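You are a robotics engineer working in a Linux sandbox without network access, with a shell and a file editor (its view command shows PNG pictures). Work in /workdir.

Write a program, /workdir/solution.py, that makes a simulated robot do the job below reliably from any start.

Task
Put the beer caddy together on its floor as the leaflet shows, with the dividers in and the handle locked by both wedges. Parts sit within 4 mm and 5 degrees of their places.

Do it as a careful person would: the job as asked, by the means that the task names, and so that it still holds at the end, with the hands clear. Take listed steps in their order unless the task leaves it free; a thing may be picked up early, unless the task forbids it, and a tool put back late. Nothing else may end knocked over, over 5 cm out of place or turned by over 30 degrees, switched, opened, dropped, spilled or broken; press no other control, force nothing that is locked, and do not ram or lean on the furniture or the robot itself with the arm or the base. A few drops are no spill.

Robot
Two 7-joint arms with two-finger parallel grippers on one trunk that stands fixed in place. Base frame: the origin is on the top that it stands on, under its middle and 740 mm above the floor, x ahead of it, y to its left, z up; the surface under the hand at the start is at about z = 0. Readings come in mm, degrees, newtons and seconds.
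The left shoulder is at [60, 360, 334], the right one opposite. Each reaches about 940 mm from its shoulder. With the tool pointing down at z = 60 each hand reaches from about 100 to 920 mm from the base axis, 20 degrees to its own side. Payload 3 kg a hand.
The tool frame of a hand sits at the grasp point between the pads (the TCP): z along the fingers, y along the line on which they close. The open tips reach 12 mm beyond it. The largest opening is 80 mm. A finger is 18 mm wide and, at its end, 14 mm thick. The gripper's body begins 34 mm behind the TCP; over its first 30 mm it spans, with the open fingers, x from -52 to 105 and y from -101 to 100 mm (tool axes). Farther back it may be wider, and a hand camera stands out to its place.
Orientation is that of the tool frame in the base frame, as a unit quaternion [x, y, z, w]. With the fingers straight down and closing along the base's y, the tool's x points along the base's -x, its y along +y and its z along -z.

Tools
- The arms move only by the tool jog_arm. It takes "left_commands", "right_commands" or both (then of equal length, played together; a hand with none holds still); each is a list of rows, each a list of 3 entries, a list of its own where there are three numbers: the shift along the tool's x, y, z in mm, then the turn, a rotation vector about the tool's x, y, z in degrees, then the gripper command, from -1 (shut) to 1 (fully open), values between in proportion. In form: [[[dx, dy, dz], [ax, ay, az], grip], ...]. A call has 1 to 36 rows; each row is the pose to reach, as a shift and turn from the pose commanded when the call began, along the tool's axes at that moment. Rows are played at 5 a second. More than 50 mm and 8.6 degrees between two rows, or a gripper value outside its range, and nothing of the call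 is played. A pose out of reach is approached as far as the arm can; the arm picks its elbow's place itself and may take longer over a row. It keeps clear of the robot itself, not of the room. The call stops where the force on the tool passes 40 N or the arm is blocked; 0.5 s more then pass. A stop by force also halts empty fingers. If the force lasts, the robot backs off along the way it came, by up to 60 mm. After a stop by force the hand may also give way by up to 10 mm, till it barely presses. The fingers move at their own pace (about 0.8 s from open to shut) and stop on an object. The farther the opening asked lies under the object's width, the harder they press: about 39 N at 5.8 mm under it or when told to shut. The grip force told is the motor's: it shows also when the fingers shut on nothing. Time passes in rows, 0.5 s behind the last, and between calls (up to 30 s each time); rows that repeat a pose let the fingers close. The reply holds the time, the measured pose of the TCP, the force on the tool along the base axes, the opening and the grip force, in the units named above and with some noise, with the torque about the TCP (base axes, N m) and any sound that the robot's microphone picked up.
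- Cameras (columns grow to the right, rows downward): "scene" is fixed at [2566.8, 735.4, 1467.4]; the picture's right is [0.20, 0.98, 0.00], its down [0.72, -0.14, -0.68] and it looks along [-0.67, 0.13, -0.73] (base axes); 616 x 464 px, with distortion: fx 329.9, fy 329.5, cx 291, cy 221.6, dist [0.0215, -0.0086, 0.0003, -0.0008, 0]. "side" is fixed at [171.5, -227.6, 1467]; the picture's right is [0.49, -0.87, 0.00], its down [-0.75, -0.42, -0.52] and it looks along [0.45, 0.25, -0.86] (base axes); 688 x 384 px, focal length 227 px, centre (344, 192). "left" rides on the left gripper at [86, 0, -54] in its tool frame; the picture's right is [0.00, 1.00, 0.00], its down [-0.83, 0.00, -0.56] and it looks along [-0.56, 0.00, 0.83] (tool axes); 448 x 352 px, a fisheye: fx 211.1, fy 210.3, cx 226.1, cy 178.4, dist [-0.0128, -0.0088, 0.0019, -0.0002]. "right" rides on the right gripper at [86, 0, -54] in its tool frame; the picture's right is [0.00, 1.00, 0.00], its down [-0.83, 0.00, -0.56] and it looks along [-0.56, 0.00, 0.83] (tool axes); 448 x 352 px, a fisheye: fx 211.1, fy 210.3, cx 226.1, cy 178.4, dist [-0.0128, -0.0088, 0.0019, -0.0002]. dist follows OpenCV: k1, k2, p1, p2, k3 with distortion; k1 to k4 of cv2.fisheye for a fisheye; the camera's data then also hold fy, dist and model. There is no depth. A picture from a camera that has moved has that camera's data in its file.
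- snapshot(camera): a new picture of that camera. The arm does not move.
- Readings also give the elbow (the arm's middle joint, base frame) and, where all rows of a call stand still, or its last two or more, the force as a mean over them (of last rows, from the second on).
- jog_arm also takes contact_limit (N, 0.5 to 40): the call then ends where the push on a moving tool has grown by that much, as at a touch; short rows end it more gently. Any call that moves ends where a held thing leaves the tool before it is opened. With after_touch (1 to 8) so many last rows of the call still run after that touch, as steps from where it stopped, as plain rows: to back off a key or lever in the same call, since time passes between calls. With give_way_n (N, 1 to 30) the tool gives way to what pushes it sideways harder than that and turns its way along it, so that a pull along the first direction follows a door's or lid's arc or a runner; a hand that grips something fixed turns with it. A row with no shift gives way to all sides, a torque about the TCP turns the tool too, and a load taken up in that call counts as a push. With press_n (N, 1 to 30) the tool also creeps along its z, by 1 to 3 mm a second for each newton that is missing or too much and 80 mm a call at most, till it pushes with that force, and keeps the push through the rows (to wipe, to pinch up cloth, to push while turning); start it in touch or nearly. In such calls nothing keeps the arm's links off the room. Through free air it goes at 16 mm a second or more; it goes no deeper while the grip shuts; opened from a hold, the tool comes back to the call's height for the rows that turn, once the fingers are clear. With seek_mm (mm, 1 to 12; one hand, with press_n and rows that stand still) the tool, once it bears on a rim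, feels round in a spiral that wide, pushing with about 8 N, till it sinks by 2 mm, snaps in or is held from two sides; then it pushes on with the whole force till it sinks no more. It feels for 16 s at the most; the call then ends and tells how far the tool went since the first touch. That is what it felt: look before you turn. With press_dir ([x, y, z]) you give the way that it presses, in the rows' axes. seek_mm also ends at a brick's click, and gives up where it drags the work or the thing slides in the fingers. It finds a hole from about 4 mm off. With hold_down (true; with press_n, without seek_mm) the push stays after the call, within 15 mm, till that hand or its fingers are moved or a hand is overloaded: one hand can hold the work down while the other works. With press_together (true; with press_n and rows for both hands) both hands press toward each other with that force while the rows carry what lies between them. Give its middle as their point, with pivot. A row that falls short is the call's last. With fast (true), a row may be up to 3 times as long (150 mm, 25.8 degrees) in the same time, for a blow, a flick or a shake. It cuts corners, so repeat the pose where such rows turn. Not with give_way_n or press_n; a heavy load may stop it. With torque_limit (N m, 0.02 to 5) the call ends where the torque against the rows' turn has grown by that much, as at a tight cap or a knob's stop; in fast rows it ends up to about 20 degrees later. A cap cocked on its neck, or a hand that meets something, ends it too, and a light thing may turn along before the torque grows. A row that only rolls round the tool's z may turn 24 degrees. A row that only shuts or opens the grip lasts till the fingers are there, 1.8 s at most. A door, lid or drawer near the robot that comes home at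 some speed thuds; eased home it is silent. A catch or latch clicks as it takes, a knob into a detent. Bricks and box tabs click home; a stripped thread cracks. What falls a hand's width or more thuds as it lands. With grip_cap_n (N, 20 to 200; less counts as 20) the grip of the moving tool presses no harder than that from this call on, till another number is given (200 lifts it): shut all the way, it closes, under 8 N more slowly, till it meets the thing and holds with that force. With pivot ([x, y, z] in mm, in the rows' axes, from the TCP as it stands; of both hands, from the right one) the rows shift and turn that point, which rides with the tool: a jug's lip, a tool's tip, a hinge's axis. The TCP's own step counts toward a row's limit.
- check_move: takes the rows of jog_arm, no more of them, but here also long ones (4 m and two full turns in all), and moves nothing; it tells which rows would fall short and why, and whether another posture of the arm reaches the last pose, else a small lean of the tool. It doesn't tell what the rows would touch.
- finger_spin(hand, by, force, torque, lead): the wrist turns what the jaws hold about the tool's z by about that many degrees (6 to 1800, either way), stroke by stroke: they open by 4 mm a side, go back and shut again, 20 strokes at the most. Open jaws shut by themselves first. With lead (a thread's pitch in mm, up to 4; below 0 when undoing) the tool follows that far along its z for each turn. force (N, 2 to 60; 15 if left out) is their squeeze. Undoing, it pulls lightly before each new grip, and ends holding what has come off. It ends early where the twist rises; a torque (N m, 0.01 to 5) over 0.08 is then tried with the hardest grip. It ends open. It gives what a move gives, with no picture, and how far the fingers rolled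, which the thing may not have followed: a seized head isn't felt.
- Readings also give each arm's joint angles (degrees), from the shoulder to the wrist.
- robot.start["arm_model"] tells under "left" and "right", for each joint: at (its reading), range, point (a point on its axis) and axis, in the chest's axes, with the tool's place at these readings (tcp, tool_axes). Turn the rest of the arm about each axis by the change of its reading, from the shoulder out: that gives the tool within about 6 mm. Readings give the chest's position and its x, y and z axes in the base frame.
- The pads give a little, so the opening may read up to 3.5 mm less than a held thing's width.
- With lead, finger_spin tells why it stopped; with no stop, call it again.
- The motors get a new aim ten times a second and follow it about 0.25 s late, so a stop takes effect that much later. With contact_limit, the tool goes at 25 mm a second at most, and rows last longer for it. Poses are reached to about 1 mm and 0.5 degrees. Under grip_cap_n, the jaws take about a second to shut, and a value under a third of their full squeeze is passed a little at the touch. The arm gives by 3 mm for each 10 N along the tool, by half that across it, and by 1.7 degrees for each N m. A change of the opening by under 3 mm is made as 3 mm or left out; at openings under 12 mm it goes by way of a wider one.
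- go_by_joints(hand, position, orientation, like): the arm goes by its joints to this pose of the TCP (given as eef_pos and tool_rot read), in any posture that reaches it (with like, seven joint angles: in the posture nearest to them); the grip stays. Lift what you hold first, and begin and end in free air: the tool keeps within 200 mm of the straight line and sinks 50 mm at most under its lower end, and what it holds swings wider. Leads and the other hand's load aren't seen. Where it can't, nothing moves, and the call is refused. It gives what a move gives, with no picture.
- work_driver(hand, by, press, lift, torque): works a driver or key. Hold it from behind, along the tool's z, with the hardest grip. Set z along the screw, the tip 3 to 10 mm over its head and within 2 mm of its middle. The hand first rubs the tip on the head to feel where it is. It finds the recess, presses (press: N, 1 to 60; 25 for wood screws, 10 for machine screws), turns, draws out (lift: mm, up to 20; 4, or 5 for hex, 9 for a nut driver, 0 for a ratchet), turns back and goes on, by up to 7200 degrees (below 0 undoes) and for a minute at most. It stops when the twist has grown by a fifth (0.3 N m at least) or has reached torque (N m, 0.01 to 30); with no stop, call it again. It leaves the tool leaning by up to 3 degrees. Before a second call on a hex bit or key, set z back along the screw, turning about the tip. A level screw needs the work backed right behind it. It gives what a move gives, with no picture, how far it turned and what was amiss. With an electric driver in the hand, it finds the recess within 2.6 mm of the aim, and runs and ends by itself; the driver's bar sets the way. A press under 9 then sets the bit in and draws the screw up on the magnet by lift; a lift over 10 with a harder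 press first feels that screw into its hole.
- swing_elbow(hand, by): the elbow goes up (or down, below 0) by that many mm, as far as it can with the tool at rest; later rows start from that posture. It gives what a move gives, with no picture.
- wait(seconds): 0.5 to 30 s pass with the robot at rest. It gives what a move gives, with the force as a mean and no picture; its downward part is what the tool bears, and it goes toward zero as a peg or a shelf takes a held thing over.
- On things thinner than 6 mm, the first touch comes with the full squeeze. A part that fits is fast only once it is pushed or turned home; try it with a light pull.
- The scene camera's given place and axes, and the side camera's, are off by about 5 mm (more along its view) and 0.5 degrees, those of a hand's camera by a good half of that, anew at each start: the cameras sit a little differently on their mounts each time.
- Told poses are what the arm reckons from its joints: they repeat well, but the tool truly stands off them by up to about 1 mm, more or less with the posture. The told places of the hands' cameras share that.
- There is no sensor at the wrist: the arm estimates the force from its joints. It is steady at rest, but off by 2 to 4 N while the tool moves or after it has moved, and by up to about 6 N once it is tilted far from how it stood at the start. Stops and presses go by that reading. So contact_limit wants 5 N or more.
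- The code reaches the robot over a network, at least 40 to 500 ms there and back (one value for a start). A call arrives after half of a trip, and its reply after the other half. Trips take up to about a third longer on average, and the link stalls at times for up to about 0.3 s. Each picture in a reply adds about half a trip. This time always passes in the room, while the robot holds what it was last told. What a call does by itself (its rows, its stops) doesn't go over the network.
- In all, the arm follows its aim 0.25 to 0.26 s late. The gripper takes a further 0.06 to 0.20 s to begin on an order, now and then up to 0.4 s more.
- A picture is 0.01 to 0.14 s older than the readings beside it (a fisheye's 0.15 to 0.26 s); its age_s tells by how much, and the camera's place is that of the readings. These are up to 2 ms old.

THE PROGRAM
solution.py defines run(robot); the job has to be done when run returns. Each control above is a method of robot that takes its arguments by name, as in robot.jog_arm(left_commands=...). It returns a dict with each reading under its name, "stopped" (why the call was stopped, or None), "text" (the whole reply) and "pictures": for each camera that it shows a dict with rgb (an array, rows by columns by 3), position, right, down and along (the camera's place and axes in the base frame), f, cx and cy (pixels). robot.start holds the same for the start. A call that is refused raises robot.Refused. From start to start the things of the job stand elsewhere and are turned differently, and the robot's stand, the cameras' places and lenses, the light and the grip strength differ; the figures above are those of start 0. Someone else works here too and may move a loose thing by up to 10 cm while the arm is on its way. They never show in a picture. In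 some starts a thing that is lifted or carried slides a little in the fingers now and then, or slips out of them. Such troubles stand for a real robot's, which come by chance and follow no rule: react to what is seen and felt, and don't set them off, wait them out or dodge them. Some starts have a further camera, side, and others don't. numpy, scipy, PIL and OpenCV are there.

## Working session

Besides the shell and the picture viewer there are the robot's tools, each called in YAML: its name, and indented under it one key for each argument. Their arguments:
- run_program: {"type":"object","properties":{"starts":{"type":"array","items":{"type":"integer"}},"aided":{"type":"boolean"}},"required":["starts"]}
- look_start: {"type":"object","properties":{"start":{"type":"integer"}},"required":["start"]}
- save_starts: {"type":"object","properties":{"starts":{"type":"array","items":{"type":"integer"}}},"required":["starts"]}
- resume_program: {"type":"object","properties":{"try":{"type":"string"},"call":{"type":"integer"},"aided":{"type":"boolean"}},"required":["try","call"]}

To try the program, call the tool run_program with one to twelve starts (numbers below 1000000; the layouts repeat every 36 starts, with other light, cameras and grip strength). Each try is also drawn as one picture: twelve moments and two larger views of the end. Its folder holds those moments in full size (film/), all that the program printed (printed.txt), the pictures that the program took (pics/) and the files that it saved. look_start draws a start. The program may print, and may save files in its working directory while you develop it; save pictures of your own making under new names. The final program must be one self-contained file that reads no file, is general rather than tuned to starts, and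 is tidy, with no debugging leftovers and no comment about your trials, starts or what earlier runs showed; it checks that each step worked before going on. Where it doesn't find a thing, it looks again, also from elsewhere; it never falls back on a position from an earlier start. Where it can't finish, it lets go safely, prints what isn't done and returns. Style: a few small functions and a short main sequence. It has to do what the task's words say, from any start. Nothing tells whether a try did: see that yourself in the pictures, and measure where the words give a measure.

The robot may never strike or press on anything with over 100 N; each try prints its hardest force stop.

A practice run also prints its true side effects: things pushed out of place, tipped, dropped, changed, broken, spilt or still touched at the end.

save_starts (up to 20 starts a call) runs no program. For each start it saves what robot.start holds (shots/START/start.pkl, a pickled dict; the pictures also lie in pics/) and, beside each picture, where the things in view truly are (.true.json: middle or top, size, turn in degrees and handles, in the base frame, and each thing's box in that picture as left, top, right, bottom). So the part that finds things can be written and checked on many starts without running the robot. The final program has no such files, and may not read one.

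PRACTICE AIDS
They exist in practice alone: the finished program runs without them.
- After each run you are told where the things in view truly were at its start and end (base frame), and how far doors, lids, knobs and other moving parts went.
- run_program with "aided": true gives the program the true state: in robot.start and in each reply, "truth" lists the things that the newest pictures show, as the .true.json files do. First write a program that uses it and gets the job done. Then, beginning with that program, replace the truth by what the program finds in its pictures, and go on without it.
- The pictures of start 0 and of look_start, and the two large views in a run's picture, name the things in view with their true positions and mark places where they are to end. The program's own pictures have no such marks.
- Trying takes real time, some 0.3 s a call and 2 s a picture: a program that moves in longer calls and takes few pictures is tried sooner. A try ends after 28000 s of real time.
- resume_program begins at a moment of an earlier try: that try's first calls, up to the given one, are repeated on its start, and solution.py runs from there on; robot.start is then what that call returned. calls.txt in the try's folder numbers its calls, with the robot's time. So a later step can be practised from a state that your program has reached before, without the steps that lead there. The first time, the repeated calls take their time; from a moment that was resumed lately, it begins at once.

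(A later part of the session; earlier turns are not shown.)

```bash
cd /workdir && cat src/c_vision.py src/d_arms.py
```

```text
# ---------------------------------------------------------------- pictures

LOOK_ALIKE = frame(0, [4, -4, 0, 0, 0], [0, 0, 4, -4, 0], rz=[0, 0, 0, 0, 180])


class Mount:
    """How a hand camera sits off its told place."""

    def __init__(self):
        self.pose = np.eye(4)


class View:
    """A fisheye picture, with the hands as they stood when it was taken."""
    STEP = 0.25

    def __init__(self, picture, mount, hands):
        axes = Rotation.from_matrix(np.array([picture[key] for key in ("right", "down", "along")]).T)
        self.pose, self.mount = rigid(axes.as_matrix(), picture["position"]), mount
        self.told = self.pose
        self.hands = [body for body in hands if body.distance(self.pose[:3, 3]) > 8]
        self.focal, self.centre = np.array([picture["f"], picture["fy"]]), np.array([picture["cx"], picture["cy"]])
        self.bend = np.r_[1, picture["dist"]][::-1]
        self.image = (picture["rgb"].astype(np.float32) / 255) ** 2

    @property
    def camera(self):
        return self.pose @ self.mount.pose

    def project(self, points):
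        local = (points - self.camera[:3, 3]) @ self.camera[:3, :3]
        off = np.hypot(local[..., :1], local[..., 1:2]) + 1e-9
        angle = np.minimum(np.arctan2(off, local[..., 2:]), 1.5)
        return self.centre + self.focal * local[..., :2] * (angle * np.polyval(self.bend, angle ** 2) / off)

    def shows(self, pixels):
        size = np.array(self.image.shape[1::-1])
        return ((pixels > 4) & (pixels < size - 5)).all(-1) & (norm(pixels - size / 2) < size[0] / 2 - 12)

    def sees(self, points, others):
        seen = self.shows(self.project(points))
        for body, margin in [(body, 1.5) for body in self.hands] + [(body, -0.2) for body in others]:
            seen[seen] = ~body.hides(self.camera[:3, 3], points[seen], margin)
        return seen

    def edges(self, body, scene):
        """The numbers of the body's edge points that are in sight."""
        shape, eye = body.shape, self.camera[:3, 3]
        points = placed(body.pose, shape.points)
        sight = unit(eye - points)
        face, side = ((turned(body.pose, normals) * sight).sum(1) for normals in (shape.face, shape.side))
        pixels, across = self.crossings(points, turned(body.pose, shape.along))
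        width = np.abs(((self.project(placed(body.pose, shape.points + shape.across)) - pixels) * across).sum(1))
        seen = (np.maximum(face, side) > 0) & ((np.minimum(face, side) < 0) | (width > 3) | (width == 0))
        seen &= (np.hypot(face, side) > 0.3) & above_rack(points)
        lifted = points + 0.6 * turned(body.pose, shape.face + shape.side)
        seen[seen] = self.sees(lifted[seen], {*scene, body})
        return np.flatnonzero(seen)

    def crossings(self, points, along):
        """The pixels of edge points, and the directions across the edges there."""
        pixels = self.project(points)
        return pixels, unit(self.project(points + 0.1 * along) - pixels)[..., ::-1] * (1, -1)

    def measure(self, body, index, reach):
        """Edge points, how moving them moves their pixels, how far off the picture's edges lie and how sharp they are."""
        points = placed(body.pose, body.shape.points[index])
        pixels, across = self.crossings(points, turned(body.pose, body.shape.along[index]))
        steps = np.arange(-2 * reach - 2, 2 * reach + 2.01, self.STEP)
        line = pixels[:, None] + steps[:, None] * across[:, None]
        strips = [(line + k * across[:, None, ::-1] * (1, -1)).astype(np.float32) for k in (-1.5, -0.5, 0.5, 1.5)]
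        profile = np.mean([cv2.remap(self.image, strip, None, cv2.INTER_LINEAR) for strip in strips], 0)
        slope = norm(gaussian_filter1d(profile, 0.6 / self.STEP, axis=1, order=1, mode="nearest")) / self.STEP
        level = np.sqrt(gaussian_filter1d(norm(profile), 1 / self.STEP, axis=1, mode="nearest") + 1e-3)
        sharp = slope / (2 * level * (level + 0.25))
        before, here, after = slope[:, :-2], slope[:, 1:-1], slope[:, 2:]
        merit = ((here > before) & (here >= after)) * sharp[:, 1:-1] / (1 + (steps[1:-1] / reach) ** 2) ** 2
        best = np.arange(len(points)), merit.argmax(1)
        fraction = (after - before)[best] / (2 * np.maximum((2 * here - before - after)[best], 1e-6))
        rates = np.stack([((self.project(points + 0.1 * axis) - pixels) * across).sum(1) for axis in np.eye(3)], 1) / 0.1
        return points, rates, steps[1:-1][best[1]] + fraction.clip(-1, 1) * self.STEP, sharp[:, 1:-1][best]

    @cached_property
    def covered(self):
        """The pixels that show a hand or nothing."""
        mask = (~self.shows(np.mgrid[:self.image.shape[1], :self.image.shape[0]].T)).astype(np.uint8, order="C")
        for pixels in (self.project(body.skin) for body in self.hands):
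            if self.shows(pixels).any():
                cv2.fillConvexPoly(mask, cv2.convexHull(pixels[self.shows(pixels)].astype(np.int32)), 1)
        return cv2.dilate(mask, np.ones((5, 5))) > 0

    @cached_property
    def off_wood(self):
        """Per pixel: the angle to the nearest colour of any wood, and of dark red wood."""
        red, green, blue = np.moveaxis(np.log(cv2.GaussianBlur(self.image, (0, 0), 0.8) + 0.004) / 2, -1, 0)
        grey = ~self.covered & (red - blue <= np.percentile((red - blue)[~self.covered], 15))
        ruddy, yellow = (tint - np.median(tint[grey]) for tint in (red - green, green - blue))
        warm = (ruddy + yellow > 0.2 - 0.1 * np.exp(2 * red)) & (ruddy > 0)
        masks = (warm | (red > -0.05), warm & (ruddy > 0.1 + 0.45 * yellow))
        return [cv2.distanceTransform(cv2.medianBlur(np.uint8(~mask), 3), cv2.DIST_L2, 3) / self.focal[0] for mask in masks]

    @cached_property
    def grain(self):
        """Per pixel: how clear an edge runs there and its doubled direction, as a complex number."""
        colour = np.log(cv2.GaussianBlur(self.image, (0, 0), 0.8) + 0.02) / 2
        slope = np.gradient(colour, axis=1) + 1j * np.gradient(colour, axis=0)
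        tensor = gaussian_filter((slope ** 2).mean(2), 1.2)
        return tensor / np.sqrt(np.abs(tensor) * (np.abs(tensor) + 0.07 ** 2) + 1e-12) * ~self.covered

    def at(self, layer, pixels):
        column, row = np.moveaxis(np.clip(pixels + 0.5, 0, np.array(layer.shape[1::-1]) - 1).astype(int), -1, 0)
        return layer[row, column]


def above_rack(points):
    """Which of a part's points are too high to be hidden by a rack on the table."""
    heights = points[:, 2]
    return (heights > min(heights.max() / 2, 33)) | (heights.min() > 10)


def thinned(items, count):
    return items[np.random.default_rng(0).permutation(len(items))[:count]]


def leverage(pose, points, rates):
    """How the pixels move with a shift and turn of the pose that carries the points."""
    return np.c_[rates @ pose[:3, :3], np.radians(np.cross(points - pose[:3, 3], rates)) @ pose[:3, :3]]


def fit(views, bodies, scene, loose, reaches=(3, 2, 1.5, 1, 1)):
    """Shifts the loose bodies, views and mounts, each within its six spreads, till the outlines match the pictures."""
    sights = [(view, body, index) for view, body in product(views, bodies) if len(index := view.edges(body, scene))]
    first, spread = np.array([thing.pose for thing in loose]), np.concatenate(list(loose.values()))
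    columns = {thing: slice(6 * k, 6 * k + 6) for k, thing in enumerate(loose)}
    for reach in reaches if sights else ():
        rows = []
        for view, body, index in sights:
            points, rates, offsets, sharp = view.measure(body, index, reach)
            block = np.zeros((len(index), len(spread)))
            for thing, pose, sign in ((body, body.pose, 1), (view, view.pose, -1), (view.mount, view.camera, -1)):
                if thing in loose:
                    block[:, columns[thing]] = sign * leverage(pose, points, rates)
            rows.append((block, offsets, np.clip(sharp / 0.12, 0, 1) ** 2 / 0.3))
        block, offsets, trust = (np.concatenate(part) for part in zip(*rows))
        moved, step = to_step(first, np.array([thing.pose for thing in loose])).ravel(), np.zeros(len(spread))
        for scale in (reach, 0.6 * reach, 0.4 * reach, 0.4 * reach):
            weighted = block.T * trust / (1 + ((offsets - block @ step) / scale) ** 2) ** 1.5
            step = np.linalg.solve(weighted @ block + np.diag(spread ** -2.0), weighted @ offsets - moved / spread ** 2)
        for thing in loose:
            thing.pose = thing.pose @ from_step(step[columns[thing]])


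def support(body, views, scene):
    """The share of the body's outline that the pictures bear out."""
    hits = [(np.abs(offsets) < 0.8) & (sharp > 0.035) for view in views if len(index := view.edges(body, scene))
            for _, _, offsets, sharp in [view.measure(body, index, 1)]]
    return sum(hit.sum() for hit in hits) / (sum(map(len, hits)) + 6)


def likeness(shape, poses, views, index):
    """For many poses: how well the edge points of these numbers fall on edges of the pictures."""
    points = placed(poses, shape.points[index])
    total, count = np.zeros(len(poses)), np.full(len(poses), len(index) / 2)
    for view in views:
        face, side = ((turned(poses, normals[index]) * (view.camera[:3, 3] - points)).sum(2) > 0
                      for normals in (shape.face, shape.side))
        pixels, across = view.crossings(points, turned(poses, shape.along[index]))
        seen = (face != side) & ~view.at(view.covered, pixels)
        total += (seen * (view.at(view.grain, pixels) * (across @ (1, -1j)) ** 2).real.clip(0) ** 2).sum(1)
        count += seen.sum(1)
    return total / count


class Search:
    """Looks for parts that rest on the table, so far along x and y from a centre."""
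    CELL = 4

    def __init__(self, views, centre, reach):
        steps = [np.arange(-half - 180, half + 181, self.CELL) for half in reach]
        grid = np.stack(np.meshgrid(*steps, [0], indexing="ij"), -1)[:, :, 0]
        self.views, self.area, self.grid = views, (np.abs(grid[..., :2]) < reach).all(2), grid + (*centre[:2], 0)

    @cache
    def wood(self, level, dark):
        """For a layer of space: 1 where it looks like wood from all sides, -1 where it doesn't, 0 where unseen."""
        points, votes = self.grid + (0, 0, level * self.CELL), 0
        for view in self.views:
            pixels = view.project(points)
            near = [view.at(off, pixels) * norm(points - view.camera[:3, 3]) < self.CELL for off in view.off_wood]
            votes += np.select([near[dark], near[0]], [1, -1.2], -3.5) * ~view.at(view.covered, pixels)
        return np.sign(votes).astype(np.int8)

    def places(self, shape, stance):
        """Poses at which the shape covers only wood colour, with other colours nearby."""
        core, found, dark = placed(stance, shape.core), [], shape in (LONG, SHORT, WEDGE)
        core = thinned(core[above_rack(core)], 24)
        layer = self.wood(round(core[:, 2].min() / self.CELL), dark)
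        near = [distance_transform_edt(layer != kind) * self.CELL < 20 + np.ptp(core[:, 0]) / 2 for kind in (1, -1)]
        spots = np.argwhere(self.area & near[0] & near[1])
        span = 180 if shape.alike(inv(stance) @ frame(rz=180) @ stance) else 360
        for yaw in np.arange(0, span, min(15, 300 // norm(core[:, :2]).max() + 1)):
            left, unseen = spots, np.zeros(len(spots))
            for i, j, level in np.round(placed(frame(rz=yaw), core) / self.CELL).astype(int):
                unseen += np.array([1, 0, 9])[self.wood(level, dark)[left[:, 0] + i, left[:, 1] + j]]
                left, unseen = left[unseen < 9], unseen[unseen < 9]
            found += list(frame(*self.grid[tuple(left.T)].T, rz=yaw) @ stance) if len(left) else []
        return np.reshape(found, (-1, 4, 4))

    def find(self, shape, stances, scene, count):
        poses = ranked(shape, np.concatenate([self.places(shape, stance) for stance in stances]), self.views, 16)
        found = []
        while len(found) < count:
            for body in found[-1:] or scene:
                poses = poses[clear_of(body, shape, poses, 24 if shape is WEDGE else 8)]
            body = best_match(shape, poses[:600], self.views, scene + found, resting(shape), LOOK_ALIKE)
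            if not body:
                break
            found.append(body)
        return found


def resting(shape):
    """How far a thing on the table may be off a pose that is nearly right."""
    return (5, 5, 3, 2, 1, 4) if shape in (LEAFLET, PANEL) else (5, 5, 1, 0.05, 0.05, 4)


def clear_of(body, shape, poses, margin):
    """At which poses the shape does not share its room with the body."""
    return (body.distance(placed(poses, thinned(shape.core, 16))) < margin).sum(1) < 3


def ranked(shape, poses, views, count):
    """The poses, the likeliest first, judged by so many edge points."""
    if not len(poses):
        return poses
    index = thinned(np.flatnonzero(above_rack(placed(poses[0], shape.points))), count)
    scores = [likeness(shape, some, views, index) for some in np.array_split(poses, len(poses) // 1000 + 1)]
    return poses[np.argsort(-np.concatenate(scores))]


def best_match(shape, poses, views, scene, spread, changes=()):
    """The body that the pictures bear out best, fitted from the likeliest poses and with those changes, or None."""
    def attempt(pose, reaches):
        body = Body(shape, pose)
        fit(views, [body], scene, {body: spread}, reaches)
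        shares[body] = support(body, views, scene) * all(clear_of(other, shape, body.pose[None], 0) for other in scene)

    poses, shares = ranked(shape, poses, views, 80), {None: 0.5}
    while len(poses) and len(shares) < 6 and max(shares.values()) < 0.8:
        attempt(poses[0], (3, 2, 1.5, 1))
        poses = poses[Body(shape, poses[0]).distance(placed(poses, thinned(shape.skin, 40))).max(1) > 7]
    if body := max(shares, key=shares.get):
        for change in changes:
            attempt(body.pose @ change, (1.5, 1, 1))
    print(np.sort(list(shares.values())[1:])[::-1][:3].round(2).tolist(), end=' ')
    return max(shares, key=shares.get)


# ---------------------------------------------------------------- arms

CAMERA_IN_TOOL = frame(86, 0, -54, ry=-34.2) @ frame(rz=90)
WIDE = 80
FAR = 50
MARGIN = 25
RIGHT_LIMIT = -535


def gaps(points, bodies, radii=0):
    """For each row of points or balls: its least distance from the bodies, up to FAR."""
    reach = FAR + np.max(radii)
    low, high, gap = points.min(1) - reach, points.max(1) + reach, np.full(len(points), float(FAR))
    for body in bodies:
        skin = body.skin
        near = ((low < skin.max(0)) & (high > skin.min(0))).all(1) & (gap > 0)
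        gap[near] = np.minimum(gap[near], (body.distance(points[near]) - radii).min(1))
    return gap


def bounds(points, radii=0):
    """For each row of points or balls: its least distance from the table, the trunk and the limit on the right."""
    x, y, z = np.moveaxis(points, -1, 0)
    shoulders = np.maximum(np.hypot(x - 60, np.minimum(np.abs(y) - 290, 0)) - 65, z - 450) + 1000 * np.any(radii)
    return (np.min([z, np.hypot(x + z / 6, y) - 55, y - RIGHT_LIMIT, shoulders], 0) - radii).min(1)


def clearance(points, centres, radii, bodies):
    """For rows of points and balls: the least distance from the bodies and the bounds."""
    return np.min([bounds(points), bounds(centres, radii), gaps(points, bodies), gaps(centres, bodies, radii)], 0)


@cache
def hand_skin(opening):
    return np.concatenate([body.skin for body in hand_bodies(np.eye(4), opening)])


class Arm:
    """One arm: its readings, what it holds, and its moves."""

    def __init__(self, robot, side, scene):
        self.robot, self.side, self.scene, self.other = robot, side, scene, None
        self.chain, self.mount = Chain(robot.start, side), Mount()
        self.opening, self.load, self.grip = WIDE, None, None
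        self.read(robot.start)
        self.aim = self.tool

    def told(self, reply):
        return rigid(Rotation.from_quat(reply[f"{self.side}_tool_rot"]).as_matrix(), reply[f"{self.side}_eef_pos"])

    def read(self, reply):
        self.tool = self.told(reply)
        self.joints = np.array(reply[f"{self.side}_joint angles"])
        self.force = np.array(reply[f"{self.side}_contact_force"])
        self.width = reply[f"{self.side}_grip_width"]
        if self.load and self.width < 1:
            self.load = None
            raise Trouble("the part slipped out of the fingers")
        if self.load:
            self.load.pose = self.tool @ self.grip

    def hold(self, part):
        """From now on the part rides with the hand, as it lies now."""
        self.load, self.grip = part, inv(self.tool) @ part.pose

    def settle(self):
        """Waits till the pictures show the arms at rest."""
        reply = self.robot.wait(seconds=0.5)
        self.read(reply)
        self.other.read(reply)

    def look(self):
        picture = self.robot.snapshot(camera=self.side)["pictures"][self.side]
        return View(picture, self.mount, hand_bodies(self.tool, self.width) + hand_bodies(self.other.tool, self.other.width))

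    def jog(self, tools, **options):
        """Plays tool poses as rows; False if the robot stopped on the way."""
        for rows in np.array_split(tools, len(tools) // 20 + 1):
            commands = [[step[:3], step[3:], 2 * self.opening / WIDE - 1] for step in to_step(self.aim, rows).tolist()]
            reply = self.robot.jog_arm(**{f"{self.side}_commands": commands}, **options)
            way = np.concatenate([between(a, b, 0.1, 0.1) for a, b in zip([self.aim, *rows], rows)])
            off = norm(way[:, :3, 3] - reply[f"{self.side}_eef_pos"])
            self.aim = way[off.argmin() if reply["stopped"] or off[-1] > 10 else -1]
            self.read(reply)
            if off[-1] > 10 and not reply["stopped"] or reply["stopped"] and (not options or off.min() > 3):
                self.aim = self.tool
            if reply["stopped"] or off[-1] > 10:
                return False
        return True

    def move(self, *tools, stride=20, **options):
        """Goes straight from pose to pose, so many mm a row."""
        return self.jog(np.concatenate([between(a, b, stride, min(stride, 7)) for a, b in zip([self.aim, *tools], tools)]), **options)

    def fingers(self, opening):
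        self.opening = opening
        if opening:
            self.load = None
        self.move(self.aim)

    def swing(self, joints):
        """Goes to a posture, all joints in step; a way that bends far is done in halves."""
        way = np.linspace(self.joints, joints, 11)
        tools = self.chain.forward(way)[0]
        places, short = tools[:, :3, 3], np.abs(joints - self.joints).max() < 12
        straight = norm(places - np.linspace(*places[::10], 11)).max() < 120 and places[:, 2].min() > places[::10, 2].min() - 30
        if (straight or short) and self.go_by_joints(tools[-1], joints):
            return
        if short:
            raise Trouble(f"the {self.side} arm may not go there")
        self.swing(way[5])
        self.swing(joints)

    def go_by_joints(self, tool, joints):
        """False if the robot refuses."""
        try:
            reply = self.robot.go_by_joints(hand=self.side, position=tool[:3, 3].tolist(), like=joints.tolist(),
                                            orientation=Rotation.from_matrix(tool[:3, :3]).as_quat().tolist())
        except self.robot.Refused:
            return False
        arrived = max(apart(tool, self.told(reply))) < 5
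        self.aim = tool if arrived else self.told(reply)
        self.read(reply)
        if not arrived:
            raise Trouble(f"the {self.side} arm was stopped on its way")
        return True

    def extent(self, joints):
        """For rows of joint angles: points on the hand and its load, and the centres and radii of the arm's balls."""
        skin = hand_skin(round(self.width))
        skin = np.r_[skin, placed(self.grip, self.load.shape.skin)] if self.load else skin
        return placed(self.chain.forward(joints)[0], skin), *self.chain.balls(joints)

    def elbow_room(self, joints, postures):
        """For rows of joint angles: the least distance from the other arm in any of its postures."""
        (points, centres, radii), (others, sizes) = self.extent(joints), self.other.chain.balls(postures)
        hands = [body for tool in self.other.chain.forward(postures)[0] for body in hand_bodies(tool, self.other.width)]
        return np.min([gaps(points, hands), gaps(centres, hands, radii),
                       (cdist(points[:, ::4].reshape(-1, 3), others.reshape(-1, 3)).reshape(len(joints), -1, len(sizes)) - sizes).min((1, 2)),
                       ((norm(centres[:, :, None, None] - others) - sizes).min((2, 3)) - radii).min(1)], 0)

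    def room(self, joints, avoid=()):
        """For rows of joint angles: the free space round the arm; the other one counts as it stands and in these postures."""
        return np.minimum(clearance(*self.extent(joints), [body for body in self.scene if body is not self.load]),
                          self.elbow_room(joints, np.array([self.other.joints, *avoid])))

    def route(self, goal, margin=MARGIN):
        """The quickest clear chain of postures that ends in the goal; empty if there is none."""
        ends = np.array([self.joints, goal])
        tight = self.room(ends)
        if tight[1] <= 0:
            return []

        def clear(a, b):
            way = np.linspace(a, b, int(np.abs(a - b) @ SWEEP / 20) + 2)
            wanted = np.minimum(tight - 0.2 * np.abs(tight) - 2 + np.abs(way[:, None] - ends) @ SWEEP / 60, margin).min(1)
            return (self.room(way[::5]) >= wanted[::5]).all() and (self.room(way) >= wanted).all()

        if clear(*ends):
            return ends[1:]
        nodes = self.stations(ends)
        nodes = np.r_[ends, nodes[self.room(nodes) > margin]]
        times, checked = np.abs(nodes[:, None] - nodes).max(2) + 30, set()
        for _ in range(300):
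            before, path = dijkstra(times, indices=1, return_predecessors=True)[1], [0]
            while before[path[-1]] >= 0:
                path.append(before[path[-1]])
            legs = [leg for leg in zip(path, path[1:]) if leg not in checked]
            if not path[1:]:
                break
            if not legs:
                return nodes[path[1:]]
            checked.add(legs[0])
            if not clear(*nodes[list(legs[0])]):
                times[legs[0]] = times[legs[0][::-1]] = 0
        return self.route(goal, 10) if margin > 10 else []

    def stations(self, ends):
        """Postures round the way between two: with the hand higher up, drawn back or anyhow."""
        way = np.linspace(*ends, 5).repeat(7, 0)
        tools = self.chain.forward(way)[0]
        back, near, up = np.tile([(120, 0, 0), (0, 0, 70), (0, 0, 160), (0, 0, 300), (0, 100, 100), (150, 80, 150), (0, 220, 200)], (5, 1)).T
        tools[:, :3, 3] += near[:, None] * unit((self.chain.shoulder - tools[:, :3, 3]) * (1, 1, 0))
        found = self.chain.solve(frame(z=up) @ tools @ frame(z=-back), way)[0]
        found = np.r_[found, np.random.default_rng(0).normal(found.repeat(2, 0), 15)]
        return found[self.chain.spare(found).min(1) > 4]

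    def go(self, goal):
        """Goes to a posture; False if there is no clear way."""
        route = self.route(goal)
        for joints in route:
            self.swing(joints)
        return len(route) > 0

    def travel(self, goal, then=()):
        """Goes to a posture; the other arm first makes way if it is near that one or those that are to follow."""
        postures = np.array([goal, *then])
        crowded = self.elbow_room(np.r_[postures, np.linspace(self.joints, goal, 6)[1:]], self.other.joints[None]).min() < MARGIN
        if crowded and not self.other.load or not self.go(goal):
            if not self.other.load:
                self.other.park(postures)
            if not self.go(goal):
                raise Trouble(f"there is no clear way for the {self.side} arm")

    def reach(self, postures, costs=0, avoid=()):
        """Travels to the best of the postures that leaves room, also for those postures of the other arm."""
        costs = costs + self.chain.strain(postures) + np.abs(postures - self.joints).max(1, initial=0) / 300
        failed = []
        for goal in postures[np.argsort(costs)]:
            if all(np.abs(goal - other).max() > 30 for other in failed) and self.room(goal[None], avoid)[0] > MARGIN:
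                if self.go(goal):
                    return
                failed.append(goal)
        raise Trouble(f"the {self.side} arm cannot get there")

    def park(self, avoid=()):
        self.reach(combinations((0, 20), [-40], [0], (105, 85), [0], [60], (self.joints[6], -45)).T, avoid=avoid)

    def face(self, pose, target, distance, sides, slant, lowest=0, avoid=()):
        """Turns the camera on a target in the pose's axes, as nearly as it can from one of those sides and that slant from the vertical."""
        scale, side, lean = combinations((0.85, 1, 1.2, 1.5), np.min(sides) + np.arange(0, 360, 20), range(-30, 16, 15))
        turn = np.abs((side[:, None] - sides + 180) % 360 - 180).min(1)
        tools = pose @ frame(*target, rx=180, rz=side) @ frame(ry=-slant - lean) @ frame(z=-distance * scale, rz=90)
        tools = tools @ inv(CAMERA_IN_TOOL)
        high = placed(tools, hand_skin(WIDE))[..., 2].min(1) > lowest
        index, postures = self.chain.postures(tools[high])
        self.reach(postures, ((4 * np.log(scale)) ** 2 + (turn / 30) ** 2 + (lean / 14) ** 2)[high][index], avoid)
```

```bash
cd /workdir && cat src/e_plan.py src/f_job.py
```

```text
# ---------------------------------------------------------------- grasps

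def grasps(places, tilts, rolls=(0,), turn=0):
    """Tool poses on a part and their costs, from places (x, z, cost) and tilts in and out of the part's plane."""
    rows = [(*place, *rest) for place, *rest in product(places, tilts, rolls, (0, 180))]
    x, z, cost, tilt, roll, side = np.array(rows).T
    poses = frame(x, 0, z, rx=roll, rz=turn) @ frame(ry=tilt) @ frame(rx=180, rz=side)
    return poses, cost + (tilt / 40) ** 2 + np.abs(roll) / 3


def both(*values):
    return [sign * value for value in values for sign in ((1, -1) if value else (1,))]


GRASPS = {
    PANEL: grasps([(8, 128, 0)], both(0, 10, 20, 30, 38)),
    SLAT: grasps([(x, 6, abs(x) / 60) for x in both(0, 29)] + [(x, 12, 1) for x in both(96)],
                 both(0, 8, 16, 25, 35, 45), both(0, 8, 16)),
    LONG: grasps([(x, z, abs(x) / 60 + z / 8 - 4) for x in both(0, 18, 52, 85) for z in (38, 43)], both(0, 8, 16, 25)),
    SHORT: grasps([(x, 36, 0) for x in both(55)], both(0, 10, 20, 28, 34, 40), both(0, 6, 12, 18, 23, 28, 33)),
    HANDLE: grasps([(x, z, z / 4 + abs(x) / 100) for x in both(20, 107, 129) for z in (6, 10)], both(0, 15, 25, 35, 45)),
    WEDGE: grasps([(0, 26, 0)], both(0, 4, 8, 12, 16, 19, 22, 26), turn=90),
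}
PRESSES = {
    SHORT: grasps([(x, 62, abs(x) / 10) for x in both(0, 12)], both(0, 10), both(0, 8, 16), turn=90),
    WEDGE: grasps([(3, 49, 0)], both(0, 10), both(0, 8), turn=90),
    LONG: grasps([(0, 65, 0)], both(0, 10)),
    SLAT: grasps([(0, 31, 0)], both(0, 10, 16)),
    PANEL: grasps([(2, 159, 0)], both(0, 10)),
}
WIDTH = {PANEL: 12, SLAT: 9, LONG: 5, SHORT: 5, HANDLE: 20, WEDGE: 21}
GAPE = {PANEL: 50, SLAT: 22, LONG: 24, SHORT: 34, HANDLE: 28, WEDGE: 34}
BACK = frame(z=-60)
LIFT = frame(z=50)
Hold = namedtuple("Hold", "cost arm part pose grasp joints")


def square(grasps):
    return np.abs(grasps[:, :3, 1]).max(1) > 0.9999


def squared(grasp):
    """The grasp once the pads have turned the part flat between them."""
    closing = grasp[:3, 1]
    return rigid(Rotation.align_vectors([np.round(closing)], [closing])[0].as_matrix() @ grasp[:3, :3], grasp[:3, 3])


def holds(arm, part, pose, stops=None, choice=None, shut=False):
    """The grasps, best first, with which the arm can lift the part from the pose, or bring it there by way of the stops."""
    poses, costs = choice or GRASPS[part.shape]
    if stops is None:
        tools = np.stack([pose @ poses @ BACK, pose @ poses, LIFT @ pose @ poses], 1)
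    else:
        tools = pose @ stops[0] @ from_step(np.outer((0, 0.5, 1), to_step(stops[0], stops[-1]))) @ poses[:, None]
        behind = poses[:, :3, 3] @ stops[0, :3, 3] > 0
        costs = np.where(behind & (square(poses) | bool(choice)), costs, np.inf)
    skin = hand_skin(0 if shut else GAPE[part.shape])
    bodies = [body for body in arm.scene if body is not part]
    points = placed(tools[:, 1 if stops is None else 2], skin)
    free = np.isfinite(costs) & (np.min([gaps(placed(poses, skin), [Body(part.shape, np.eye(4))]), gaps(points, bodies), bounds(points)], 0) > 0.5)
    index, joints = arm.chain.postures(tools[free, 0], (0, -20, 20, -45, 45))
    index, chain = np.flatnonzero(free)[index], joints[:, None]
    for k in (1, 2):
        joints, solved = arm.chain.solve(tools[index, k], chain[:, -1])
        index, chain = index[solved], np.concatenate([chain, joints[:, None]], 1)[solved]
    room = clearance(placed(tools[index].reshape(-1, 4, 4), skin[skin[:, 2] < -20]), *arm.chain.balls(chain.reshape(-1, 7)), bodies)
    room = room.reshape(-1, 3).min(1)
    costs = costs[index] + arm.chain.strain(chain.reshape(-1, 7)).reshape(-1, 3).max(1) + 12 / room.clip(0.1)
    best = {}
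    for k in np.argsort(costs):
        if room[k] > 2:
            best.setdefault(index[k], Hold(costs[k], arm, part, pose, poses[index[k]], chain[k]))
    return list(best.values())


def side_by_side(shape, grasp, others):
    """Which of the other grasps leave room beside a hand that holds the part with the first one."""
    hand = hand_bodies(grasp, GAPE[shape]) + [Body(WRIST, grasp)]
    return gaps(placed(others, np.r_[hand_skin(GAPE[shape]), WRIST.skin]), hand) > 8


def next_grasps(arm, grasp, puts):
    """What the other hand is to grip next, None for nothing, so that this grasp leads to one of the puts; cheapest first."""
    found = []
    for put in puts[:16]:
        shape = put.part.shape
        wanted = shape.twins @ put.grasp
        if put.arm is not arm:
            found += [(put.cost + 2, other) for other in wanted[side_by_side(shape, grasp, wanted)]]
        elif (np.add(*apart(grasp, wanted)) < 3).any():
            found.append((put.cost, None))
    for put in [] if found else puts[:3]:
        poses, costs = GRASPS[shape]
        poses = (shape.twins[:, None] @ poses[square(poses)]).reshape(-1, 4, 4)
        poses = thinned(poses, 60)
        poses = poses[side_by_side(shape, grasp, poses)]
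        for wanted in shape.twins @ put.grasp:
            found += [(put.cost + 6, other) for other in poses[side_by_side(shape, wanted, poses)]]
    return sorted(found, key=lambda choice: choice[0])


def meetings(giver, grasp, centre):
    """Postures of both arms, the best first, in which the other hand can go for the giver's load with that grasp."""
    taker = giver.other
    toward = np.sign(taker.chain.shoulder[1] - giver.chain.shoulder[1])
    heading, dip, spin = combinations((-50, -25, 0, 25), (0, 20, 40, 60), range(0, 360, 45))
    parts = frame(rz=toward * (90 + heading)) @ frame(ry=90 + dip) @ frame(rz=spin) @ giver.grip
    parts[:, :3, 3] = centre
    givers, first = giver.chain.postures(parts @ inv(giver.grip))
    takers, second = taker.chain.postures(parts @ grasp)
    backed, solved = taker.chain.solve(parts[takers] @ grasp @ BACK, second)
    bodies = [body for body in giver.scene if body is not giver.load]
    solved &= clearance(*taker.extent(backed), bodies) > MARGIN
    costs = giver.chain.strain(first)[:, None] + taker.chain.strain(second) + taker.chain.strain(backed)
    pairs = np.argwhere((givers[:, None] == takers) & solved & (clearance(*giver.extent(first), bodies) > MARGIN)[:, None])
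    for i, j in sorted(pairs, key=lambda pair: costs[tuple(pair)]):
        if taker.elbow_room(second[[j]], first[[i]])[0] > 8:
            yield first[i], backed[j]


# ---------------------------------------------------------------- the leaflet's steps

# goals: the part's pose on the caddy's floor, or equal ones; stops: the poses on its way in, seen from the goal;
# watch: target, distance, sides and slant for the other hand's camera, in the goal's axes.
Step = namedtuple("Step", "name shape goals stops watch")
LAY_READY = Step("handle", HANDLE, frame(-45, 182, rz=(0, 180)), frame(z=(50, 0.5)), None)
STEPS = [
    *(Step("end panel", PANEL, [frame(108 * end, 0, 134, rz=90 * end)], frame(z=(55, 20, 9, -0.5)),
           ((0, 8, -84), 240, 90 - 45 * end, 50)) for end in (1, -1)),
    *(Step("slat", SLAT, [frame(0, 71.5 * side, z, rz=90 - 90 * side)], frame(z=(245 - z, 192 - z, 155 - z, 138 - z, -0.5)),
           ((0, 0, 120 - z), 280, -90, 52)) for z in (28, 66, 104) for side in (-1, 1)),
    Step("long divider", LONG, frame(0, 0, 51, rz=(0, 180)),
         frame((0, 0, 0, 2, 0), (70, 0, 0, 0, 0), (255, 130, 14, 5.5, -0.5), ry=(0, 0, 2.5, 2.5, 0)), ((0, 0, 70), 280, -90, 45)),
    *(Step("short divider", SHORT, [frame(34 * end, 0, 54, rz=90 * end)], frame(z=(150, 120, 92, 75, 34)),
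           ((0, 0, 86), 280, (0, 180), 50)) for end in (1, -1)),
    Step("handle", HANDLE, [frame(0, 0, 243.2)], frame((-268, -260, -236, -48, -21), 0, (40, 0, 0, 0, 0)), ((-114, 0, 0), 200, 300, 65)),
    *(Step("wedge", WEDGE, [frame(124.6 * end, 0, 256, rz=90 - 90 * end)], frame((4, 3, 3, 1.5), 0, (75, 32, 22, 10)),
           ((0, 0, 9), 190, (-40, 40), 65)) for end in (-1, 1)),
]
KIT = {LEAFLET: 1, PANEL: 2, HANDLE: 1, SLAT: 6, LONG: 1, SHORT: 2, WEDGE: 2}
FROM_ABOVE = {"left": [((200, -40, 60), 430, 125, 35), ((-220, -40, 60), 450, 80, 35), ((-200, 0, 60), 430, 10, 25)],
              "right": [((-250, 0, 60), 420, 60, 15), ((220, -30, 60), 430, 200, 30), ((320, 0, 40), 390, 150, 22)]}
FROM_NEAR = {"left": [((x, -30, 0), 250, side, 30) for x, side in ((-60, 20), (0, 90), (60, 160))],
             "right": [((x, -30, 0), 250, side, 30) for x, side in ((0, 270), (60, 180), (-40, 90))]}
MOUNT_ERROR = (4, 4, 6, 0.6, 0.6, 0.6)
ARM_ERROR = (0.5, 0.5, 0.5, 0.1, 0.1, 0.1)
NUDGES = 0.5 * np.array([(0, 0, 0), (0, 0, 0), (0, 1, 0), (0, -1, 0), (1, 0, 1), (-1, 0, -1), (0, 2, 0), (0, -2, 0), (2, 0, 2), (-2, 0, -2)])
FAR_HOLE = ((102, 0, 0), 200, 240, 65)
FOOT = frame(z=-127)


def stances(shape):
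    if shape is LEAFLET:
        return [frame(z=138, rx=30.2)]
    return [frame(z=shape.high[2] + (0 if shape in (FLOOR, HANDLE) else 3))]


def short_of(part, pose, way):
    """How far any point of the part is still back from a pose, on the way by which it comes in."""
    return ((placed(inv(pose) @ part.pose, part.shape.skin) - part.shape.skin) @ way).max()


def best(holds_found):
    return sorted(holds_found, key=lambda hold: hold.cost)


class Job:
    """The two arms, and what they know of the table."""

    def __init__(self, robot):
        self.scene, self.built, self.homes, self.floor = [], [], {}, None
        self.left, self.right = self.arms = [Arm(robot, side, self.scene) for side in ("left", "right")]
        self.left.other, self.right.other = self.right, self.left

    def view(self, arm, target, distance, azimuth, slant, lowest=0):
        """A picture of a point that is given in the axes of the caddy's floor."""
        arm.face(self.floor.pose, target, distance, azimuth, slant, lowest)
        return self.look(arm)[0]

    def look(self, *arms):
        arms[0].settle()
        return [arm.look() for arm in arms]

    def find_floor(self):
        for arm in self.arms:
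            arm.move(frame(z=max(450 - arm.aim[2, 3], 0)) @ arm.aim, stride=40)
        views = self.look(*self.arms)
        found = Search(views, (550, -50), (330, 450)).find(FLOOR, stances(FLOOR), [], 1)
        if not found:
            raise Trouble("the caddy's floor is not in sight")
        self.floor = found[0]
        self.floor.pose = self.floor.pose @ frame(rz=0 if self.floor.pose[0, 0] > 0 else 180)
        self.scene.append(self.floor)
        self.built.append(self.floor)
        return views

    def calibrate(self, views):
        """Fits the cameras' mounts together with the parts."""
        bodies = [body for body in self.scene if body.shape is not LEAFLET]
        loose = {arm.mount: MOUNT_ERROR for arm in self.arms} | {body: resting(body.shape) for body in bodies}
        self.floor.pose = frame(*self.floor.place[:2], rz=to_step(np.eye(4), self.floor.pose)[5]) @ stances(FLOOR)[0]
        loose[self.floor] = (8, 8, 0.1, 0.02, 0.02, 2)
        fit(views, bodies, self.scene, loose, (5, 4, 3, 2, 1.5))
        fit(views, bodies, self.scene, loose | {view: ARM_ERROR for view in views}, (1.5, 1, 1))

    def search(self, views, shapes):
        """Adds to the scene what it still lacks of these shapes."""
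        search = Search(views, self.floor.place + (10, -45, 0), (400, 260))
        for shape in shapes:
            lacking = KIT[shape] - sum(body.shape is shape for body in self.scene)
            self.scene += search.find(shape, stances(shape), self.scene, lacking) if lacking else []

    def tour(self, sights, lowest):
        views = []
        for arm in self.arms:
            views += [self.view(arm, *sight, lowest) for sight in sights[arm.side]]
            arm.park()
        return views

    def survey(self):
        views = self.find_floor()
        self.right.park()
        for sights, lowest, shapes in ((FROM_ABOVE, 330, (LEAFLET, PANEL)), (FROM_NEAR, 130, KIT)):
            views += self.tour(sights, lowest)
            self.calibrate(views)
            self.search(views, shapes)
        self.calibrate(views)

    def puts(self, step, part, arms, choice=None):
        """The holds with which the arms can put the part in."""
        return best(hold for arm in arms for goal in self.floor.pose @ step.goals for hold in holds(arm, part, goal, step.stops, choice))

    def choose(self, step):
        """The best hold for picking up a part for the step."""
        parts = [body for body in self.scene if body.shape is step.shape and body not in self.built]
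        puts, plans = self.puts(step, Body(step.shape, None), self.arms), []
        for pick in best(hold for part in parts for arm in self.arms for hold in holds(arm, part, part.pose)):
            if not puts or plans and pick.cost + puts[0].cost > plans[0].cost:
                break
            costs = [cost for cost, _ in next_grasps(pick.arm, squared(pick.grasp), puts)]
            plans = best(plans + [pick._replace(cost=pick.cost + min(costs, default=np.inf))])
        if not plans or plans[0].cost == np.inf:
            raise Trouble(f"no {step.name} can be gripped")
        return plans[0]

    def pick(self, hold):
        arm, part = hold.arm, hold.part
        arm.travel(hold.joints[0], hold.joints)
        y, yaw = combinations(range(-9, 10), np.arange(-4, 4.1, 0.8))
        views, others = self.look(arm), set(self.scene) - {part}
        seen = best_match(part.shape, part.pose @ frame(y=y, rz=yaw), views, others, (0.3, 1, 0.3, 0.5, 0.1, 1))
        if not seen:
            raise Trouble("the part is no longer where it was seen")
        print('pick', arm.side, part.place, 'moved', to_step(part.pose, seen.pose))
        part.pose = seen.pose
        self.grab(arm, part, hold.grasp)
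        arm.move(LIFT @ arm.aim, stride=6)
        arm.grip = inv(squared(hold.grasp))

    def grab(self, arm, part, grasp):
        arm.opening = GAPE[part.shape]
        arm.move(part.pose @ grasp @ BACK)
        if not arm.move(part.pose @ grasp, contact_limit=10):
            raise Trouble("the hand met something on its way to the part")
        arm.fingers(0)
        print('width', arm.width, 'force', arm.force)
        if not 1 < arm.width < WIDTH[part.shape] + 14:
            raise Trouble("the fingers missed the part")
        arm.hold(part)

    def settle_on(self, body, poses, views):
        """Gives the body that of the poses which the pictures bear out best."""
        others = set(self.scene) - {body}
        body.pose = max(poses, key=lambda pose: support(Body(body.shape, pose), views, others))

    def watch(self, arm):
        """Pictures from both hands, squared with the caddy; notes how its end panels lean and where its handle lies."""
        views = self.look(arm, arm.other)
        loose = {view: ARM_ERROR for view in views}
        for body, home in self.homes.items():
            if body.shape is PANEL:
                self.settle_on(body, home @ FOOT @ frame(rx=both(*np.arange(0, 5, 0.5))) @ inv(FOOT), views)
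                self.settle_on(body, body.pose @ FOOT @ frame(rx=both(0, 0.15, 0.3)) @ inv(FOOT), views)
            if body.shape is HANDLE:
                self.settle_on(body, home @ frame(x=both(*range(15))), views)
                loose[body] = (1, 0.3, 0.1, 0.05, 0.05, 0.1)
        fit(views, self.built, self.scene, loose, (2, 1.5, 1))
        return views

    def measure(self, arm):
        """Finds out from both cameras how the load lies in the hand; the pads hold it flat."""
        part, views, grasp = arm.load, self.watch(arm), squared(inv(arm.grip))
        expected = part.pose
        part.pose, play = arm.tool @ inv(grasp), (1, 1, 1, *0.05 + np.abs(grasp[:3, 1]))
        fit(views, [part], self.scene, {part: play}, (4, 3, 2, 1.5, 1))
        share = support(part, views, self.scene)
        if share < 0.7:
            x, z, turn = combinations(*[range(-18, 19, 3)] * 3)
            others = set(self.scene) - {part}
            slid = best_match(part.shape, arm.tool @ frame(x, 0, z, ry=turn) @ inv(grasp), views, others, play)
            if slid and support(slid, views, others) > share + 0.12:
                part.pose = slid.pose
            elif share < 0.4:
                raise Trouble("the part in the hand is not to be made out")
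        fit(views, self.built + [part], self.scene, {part: play} | {view: ARM_ERROR for view in views}, (1, 1))
        print('in hand', round(share, 2), to_step(expected, part.pose), 'lean', [to_step(self.homes[b], b.pose)[3].round(1).item() for b in self.built if b.shape is PANEL])
        arm.hold(part)

    def hand_over(self, giver, step):
        taker, part = giver.other, giver.load
        choices = next_grasps(giver, inv(giver.grip), self.puts(step, part, self.arms))
        centre = self.floor.place + (-60, 70, 430)
        for grasp, *postures in ((grasp, *pair) for _, grasp in choices if grasp is not None for pair in meetings(giver, grasp, centre)):
            giver.travel(postures[0])
            taker.travel(postures[1])
            self.measure(giver)
            self.grab(taker, part, grasp)
            giver.fingers(GAPE[part.shape] + 6)
            giver.move(giver.aim @ BACK)
            giver.fingers(WIDE)
            giver.park()
            return taker
        raise Trouble("the part cannot be handed over")

    def sways(self):
        """How far the far and the near end panel lean along the caddy, at the height of the handle."""
        return [(panel.pose - home)[:3] @ (0, 0, 109.5, 1) @ self.floor.pose[:3, 0]
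                for panel, home in self.homes.items() if panel.shape is PANEL]

    def seat(self, put):
        """The part's goal; that of a wedge moves with the panel and the handle beside it."""
        if put.part.shape is not WEDGE:
            return put.pose
        panel, handle = (to_step(put.pose, body.pose @ inv(home) @ put.pose) for body, home in self.homes.items()
                         if body.shape is not WEDGE and body.distance(put.pose[:3, 3]) < 40)
        return put.pose @ frame((panel[0] + handle[0]) / 2, handle[1])

    def advance(self, put, before, stop, way):
        """Takes the load from one stop to the next; where it catches, it is drawn back and aimed a little aside."""
        arm, part = put.arm, put.part
        for nudge in frame(*(NUDGES * (1 - np.abs(way))).T):
            line = self.seat(put) @ nudge
            arm.move(line @ before @ inv(arm.grip), stride=3)
            start = arm.aim
            free = arm.move(line @ stop @ inv(arm.grip), stride=max(2, apart(before, stop)[0] / 10), contact_limit=8)
            pressed = arm.force
            self.measure(arm)
            lag = short_of(part, self.seat(put) @ stop, way)
            print('stop', stop[:3, 3], 'nudge', nudge[:3, 3], 'free', free, pressed, 'lag', lag.round(1), 'sway', np.array(self.sways()), 'pose', to_step(self.seat(put), part.pose), 'seat', to_step(put.pose, self.seat(put))[:2])
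            if lag < 2.5 and np.abs(self.sways()).max(initial=0) < 15:
                return
            arm.move(start, stride=5)
        raise Trouble("the part does not go in")

    def insert(self, put, step):
        arm, part, way = put.arm, put.part, np.round(unit(step.stops[0, :3, 3]))
        arm.grip = inv(put.grasp)
        arm.travel(put.joints[0], put.joints)
        if step is LAY_READY:
            arm.move(put.pose @ step.stops[-1] @ put.grasp, contact_limit=8)
            return self.let_go(put)
        arm.other.face(put.pose, *step.watch, avoid=put.joints)
        self.measure(arm)
        for before, stop in zip(step.stops, step.stops[1:]):
            if part.shape is HANDLE and apart(before, stop)[0] > 100:
                arm.other.face(put.pose, *FAR_HOLE, avoid=put.joints)
            self.advance(put, before, stop, way)
        self.let_go(put)
        if part.shape is not HANDLE and (self.check(put, way) > 3 or part.shape is WEDGE):
            self.press(arm, part, self.seat(put))
            self.check(put, way)
        self.homes[part] = put.pose
        part.pose = self.seat(put)
        self.built.append(part)
        if part.shape in (HANDLE, WEDGE):
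            self.centre_handle(arm)

    def centre_handle(self, arm):
        """Slides the handle to the middle in such a way that it draws the end panels upright."""
        handle = next(body for body in self.built if body.shape is HANDLE)
        home = self.homes[handle]
        for _ in range(4):
            self.watch(arm)
            off = to_step(home, handle.pose)[0]
            print('centre', to_step(home, handle.pose), np.array(self.sways()))
            if np.abs([off, *self.sways()]).max() < 2.2:
                return
            hold = holds(arm, handle, handle.pose, choice=grasps([(x, 6, 0) for x in both(20)], both(0, 15)))[0]
            arm.travel(hold.joints[0], hold.joints)
            self.grab(arm, handle, hold.grasp)
            arm.load, middle = None, home @ frame(x=-off) @ inv(home) @ arm.aim
            arm.move(middle, stride=2, contact_limit=8)
            self.watch(arm)
            print('  held', to_step(home, handle.pose), np.array(self.sways()))
            arm.move(home @ frame(x=max(self.sways(), key=abs)) @ inv(home) @ middle, middle, stride=2, contact_limit=8)
            self.let_go(hold)
        raise Trouble("the handle does not stay in the middle")

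    def let_go(self, put):
        arm = put.arm
        arm.fingers(GAPE[put.part.shape])
        arm.move(arm.aim @ BACK if put.part.shape is HANDLE else arm.chain.forward(put.joints[:1])[0][0])
        arm.fingers(WIDE)

    def check(self, put, way):
        """How far short of its place a part has come to rest."""
        part, views, goal = put.part, self.watch(put.arm), self.seat(put)
        self.settle_on(part, goal @ frame(*np.outer(way, np.arange(0, max(short_of(part, goal, way), 0) + 3, 2))), views)
        fit(views, [part], self.scene, {part: (1,) * 6}, (1.5, 1, 1))
        print('placed', to_step(goal, part.pose), round(support(part, views, self.scene), 2), np.array(self.sways()))
        return short_of(part, goal, way)

    def press(self, arm, part, goal):
        """Pushes a part down with the tips of the shut fingers."""
        found = holds(arm, part, goal, frame(z=(70, 0)), PRESSES[part.shape], shut=True)
        if not found:
            raise Trouble("there is no room to push the part home")
        arm.fingers(0)
        arm.travel(found[0].joints[0], found[0].joints)
        start = arm.aim
        arm.move(frame(z=part.place[2] - goal[2, 3]) @ goal @ found[0].grasp, contact_limit=10)
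        arm.move(frame(z=-14) @ goal @ found[0].grasp, stride=2, contact_limit=14)
        print('pressed', arm.force, to_step(goal @ found[0].grasp, arm.tool))
        arm.move(start)
        arm.fingers(WIDE)

    def carry(self, arm, step):
        for _ in range(3):
            grips = step.shape.twins @ inv(arm.grip)
            puts = self.puts(step, arm.load, [arm], (grips, np.zeros(len(grips))))
            if puts:
                return self.insert(puts[0], step)
            arm = self.hand_over(arm, step)
        raise Trouble("no grip on the part lets it go in")

    def look_again(self):
        for arm in self.arms:
            arm.fingers(max(arm.opening, 25))
            arm.park()
            arm.fingers(WIDE)
        views = self.tour(FROM_ABOVE, 330)
        for body in [body for body in self.scene if body not in self.built]:
            fit(views, [body], self.scene, {body: resting(body.shape)}, (2, 1))
            share = support(body, views, self.scene)
            print('again', body.place, round(share, 2))
            if share < 0.5 and body.shape is not WEDGE:
                self.scene.remove(body)
        self.search(views, KIT)

    def mount(self, step):
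        for _ in range(3):
            try:
                hold = self.choose(step)
                self.pick(hold)
                return self.carry(hold.arm, step)
            except Trouble as trouble:
                print('TROUBLE', trouble)
                if any(arm.load for arm in self.arms):
                    raise
                self.look_again()
        raise Trouble("gave up")
```

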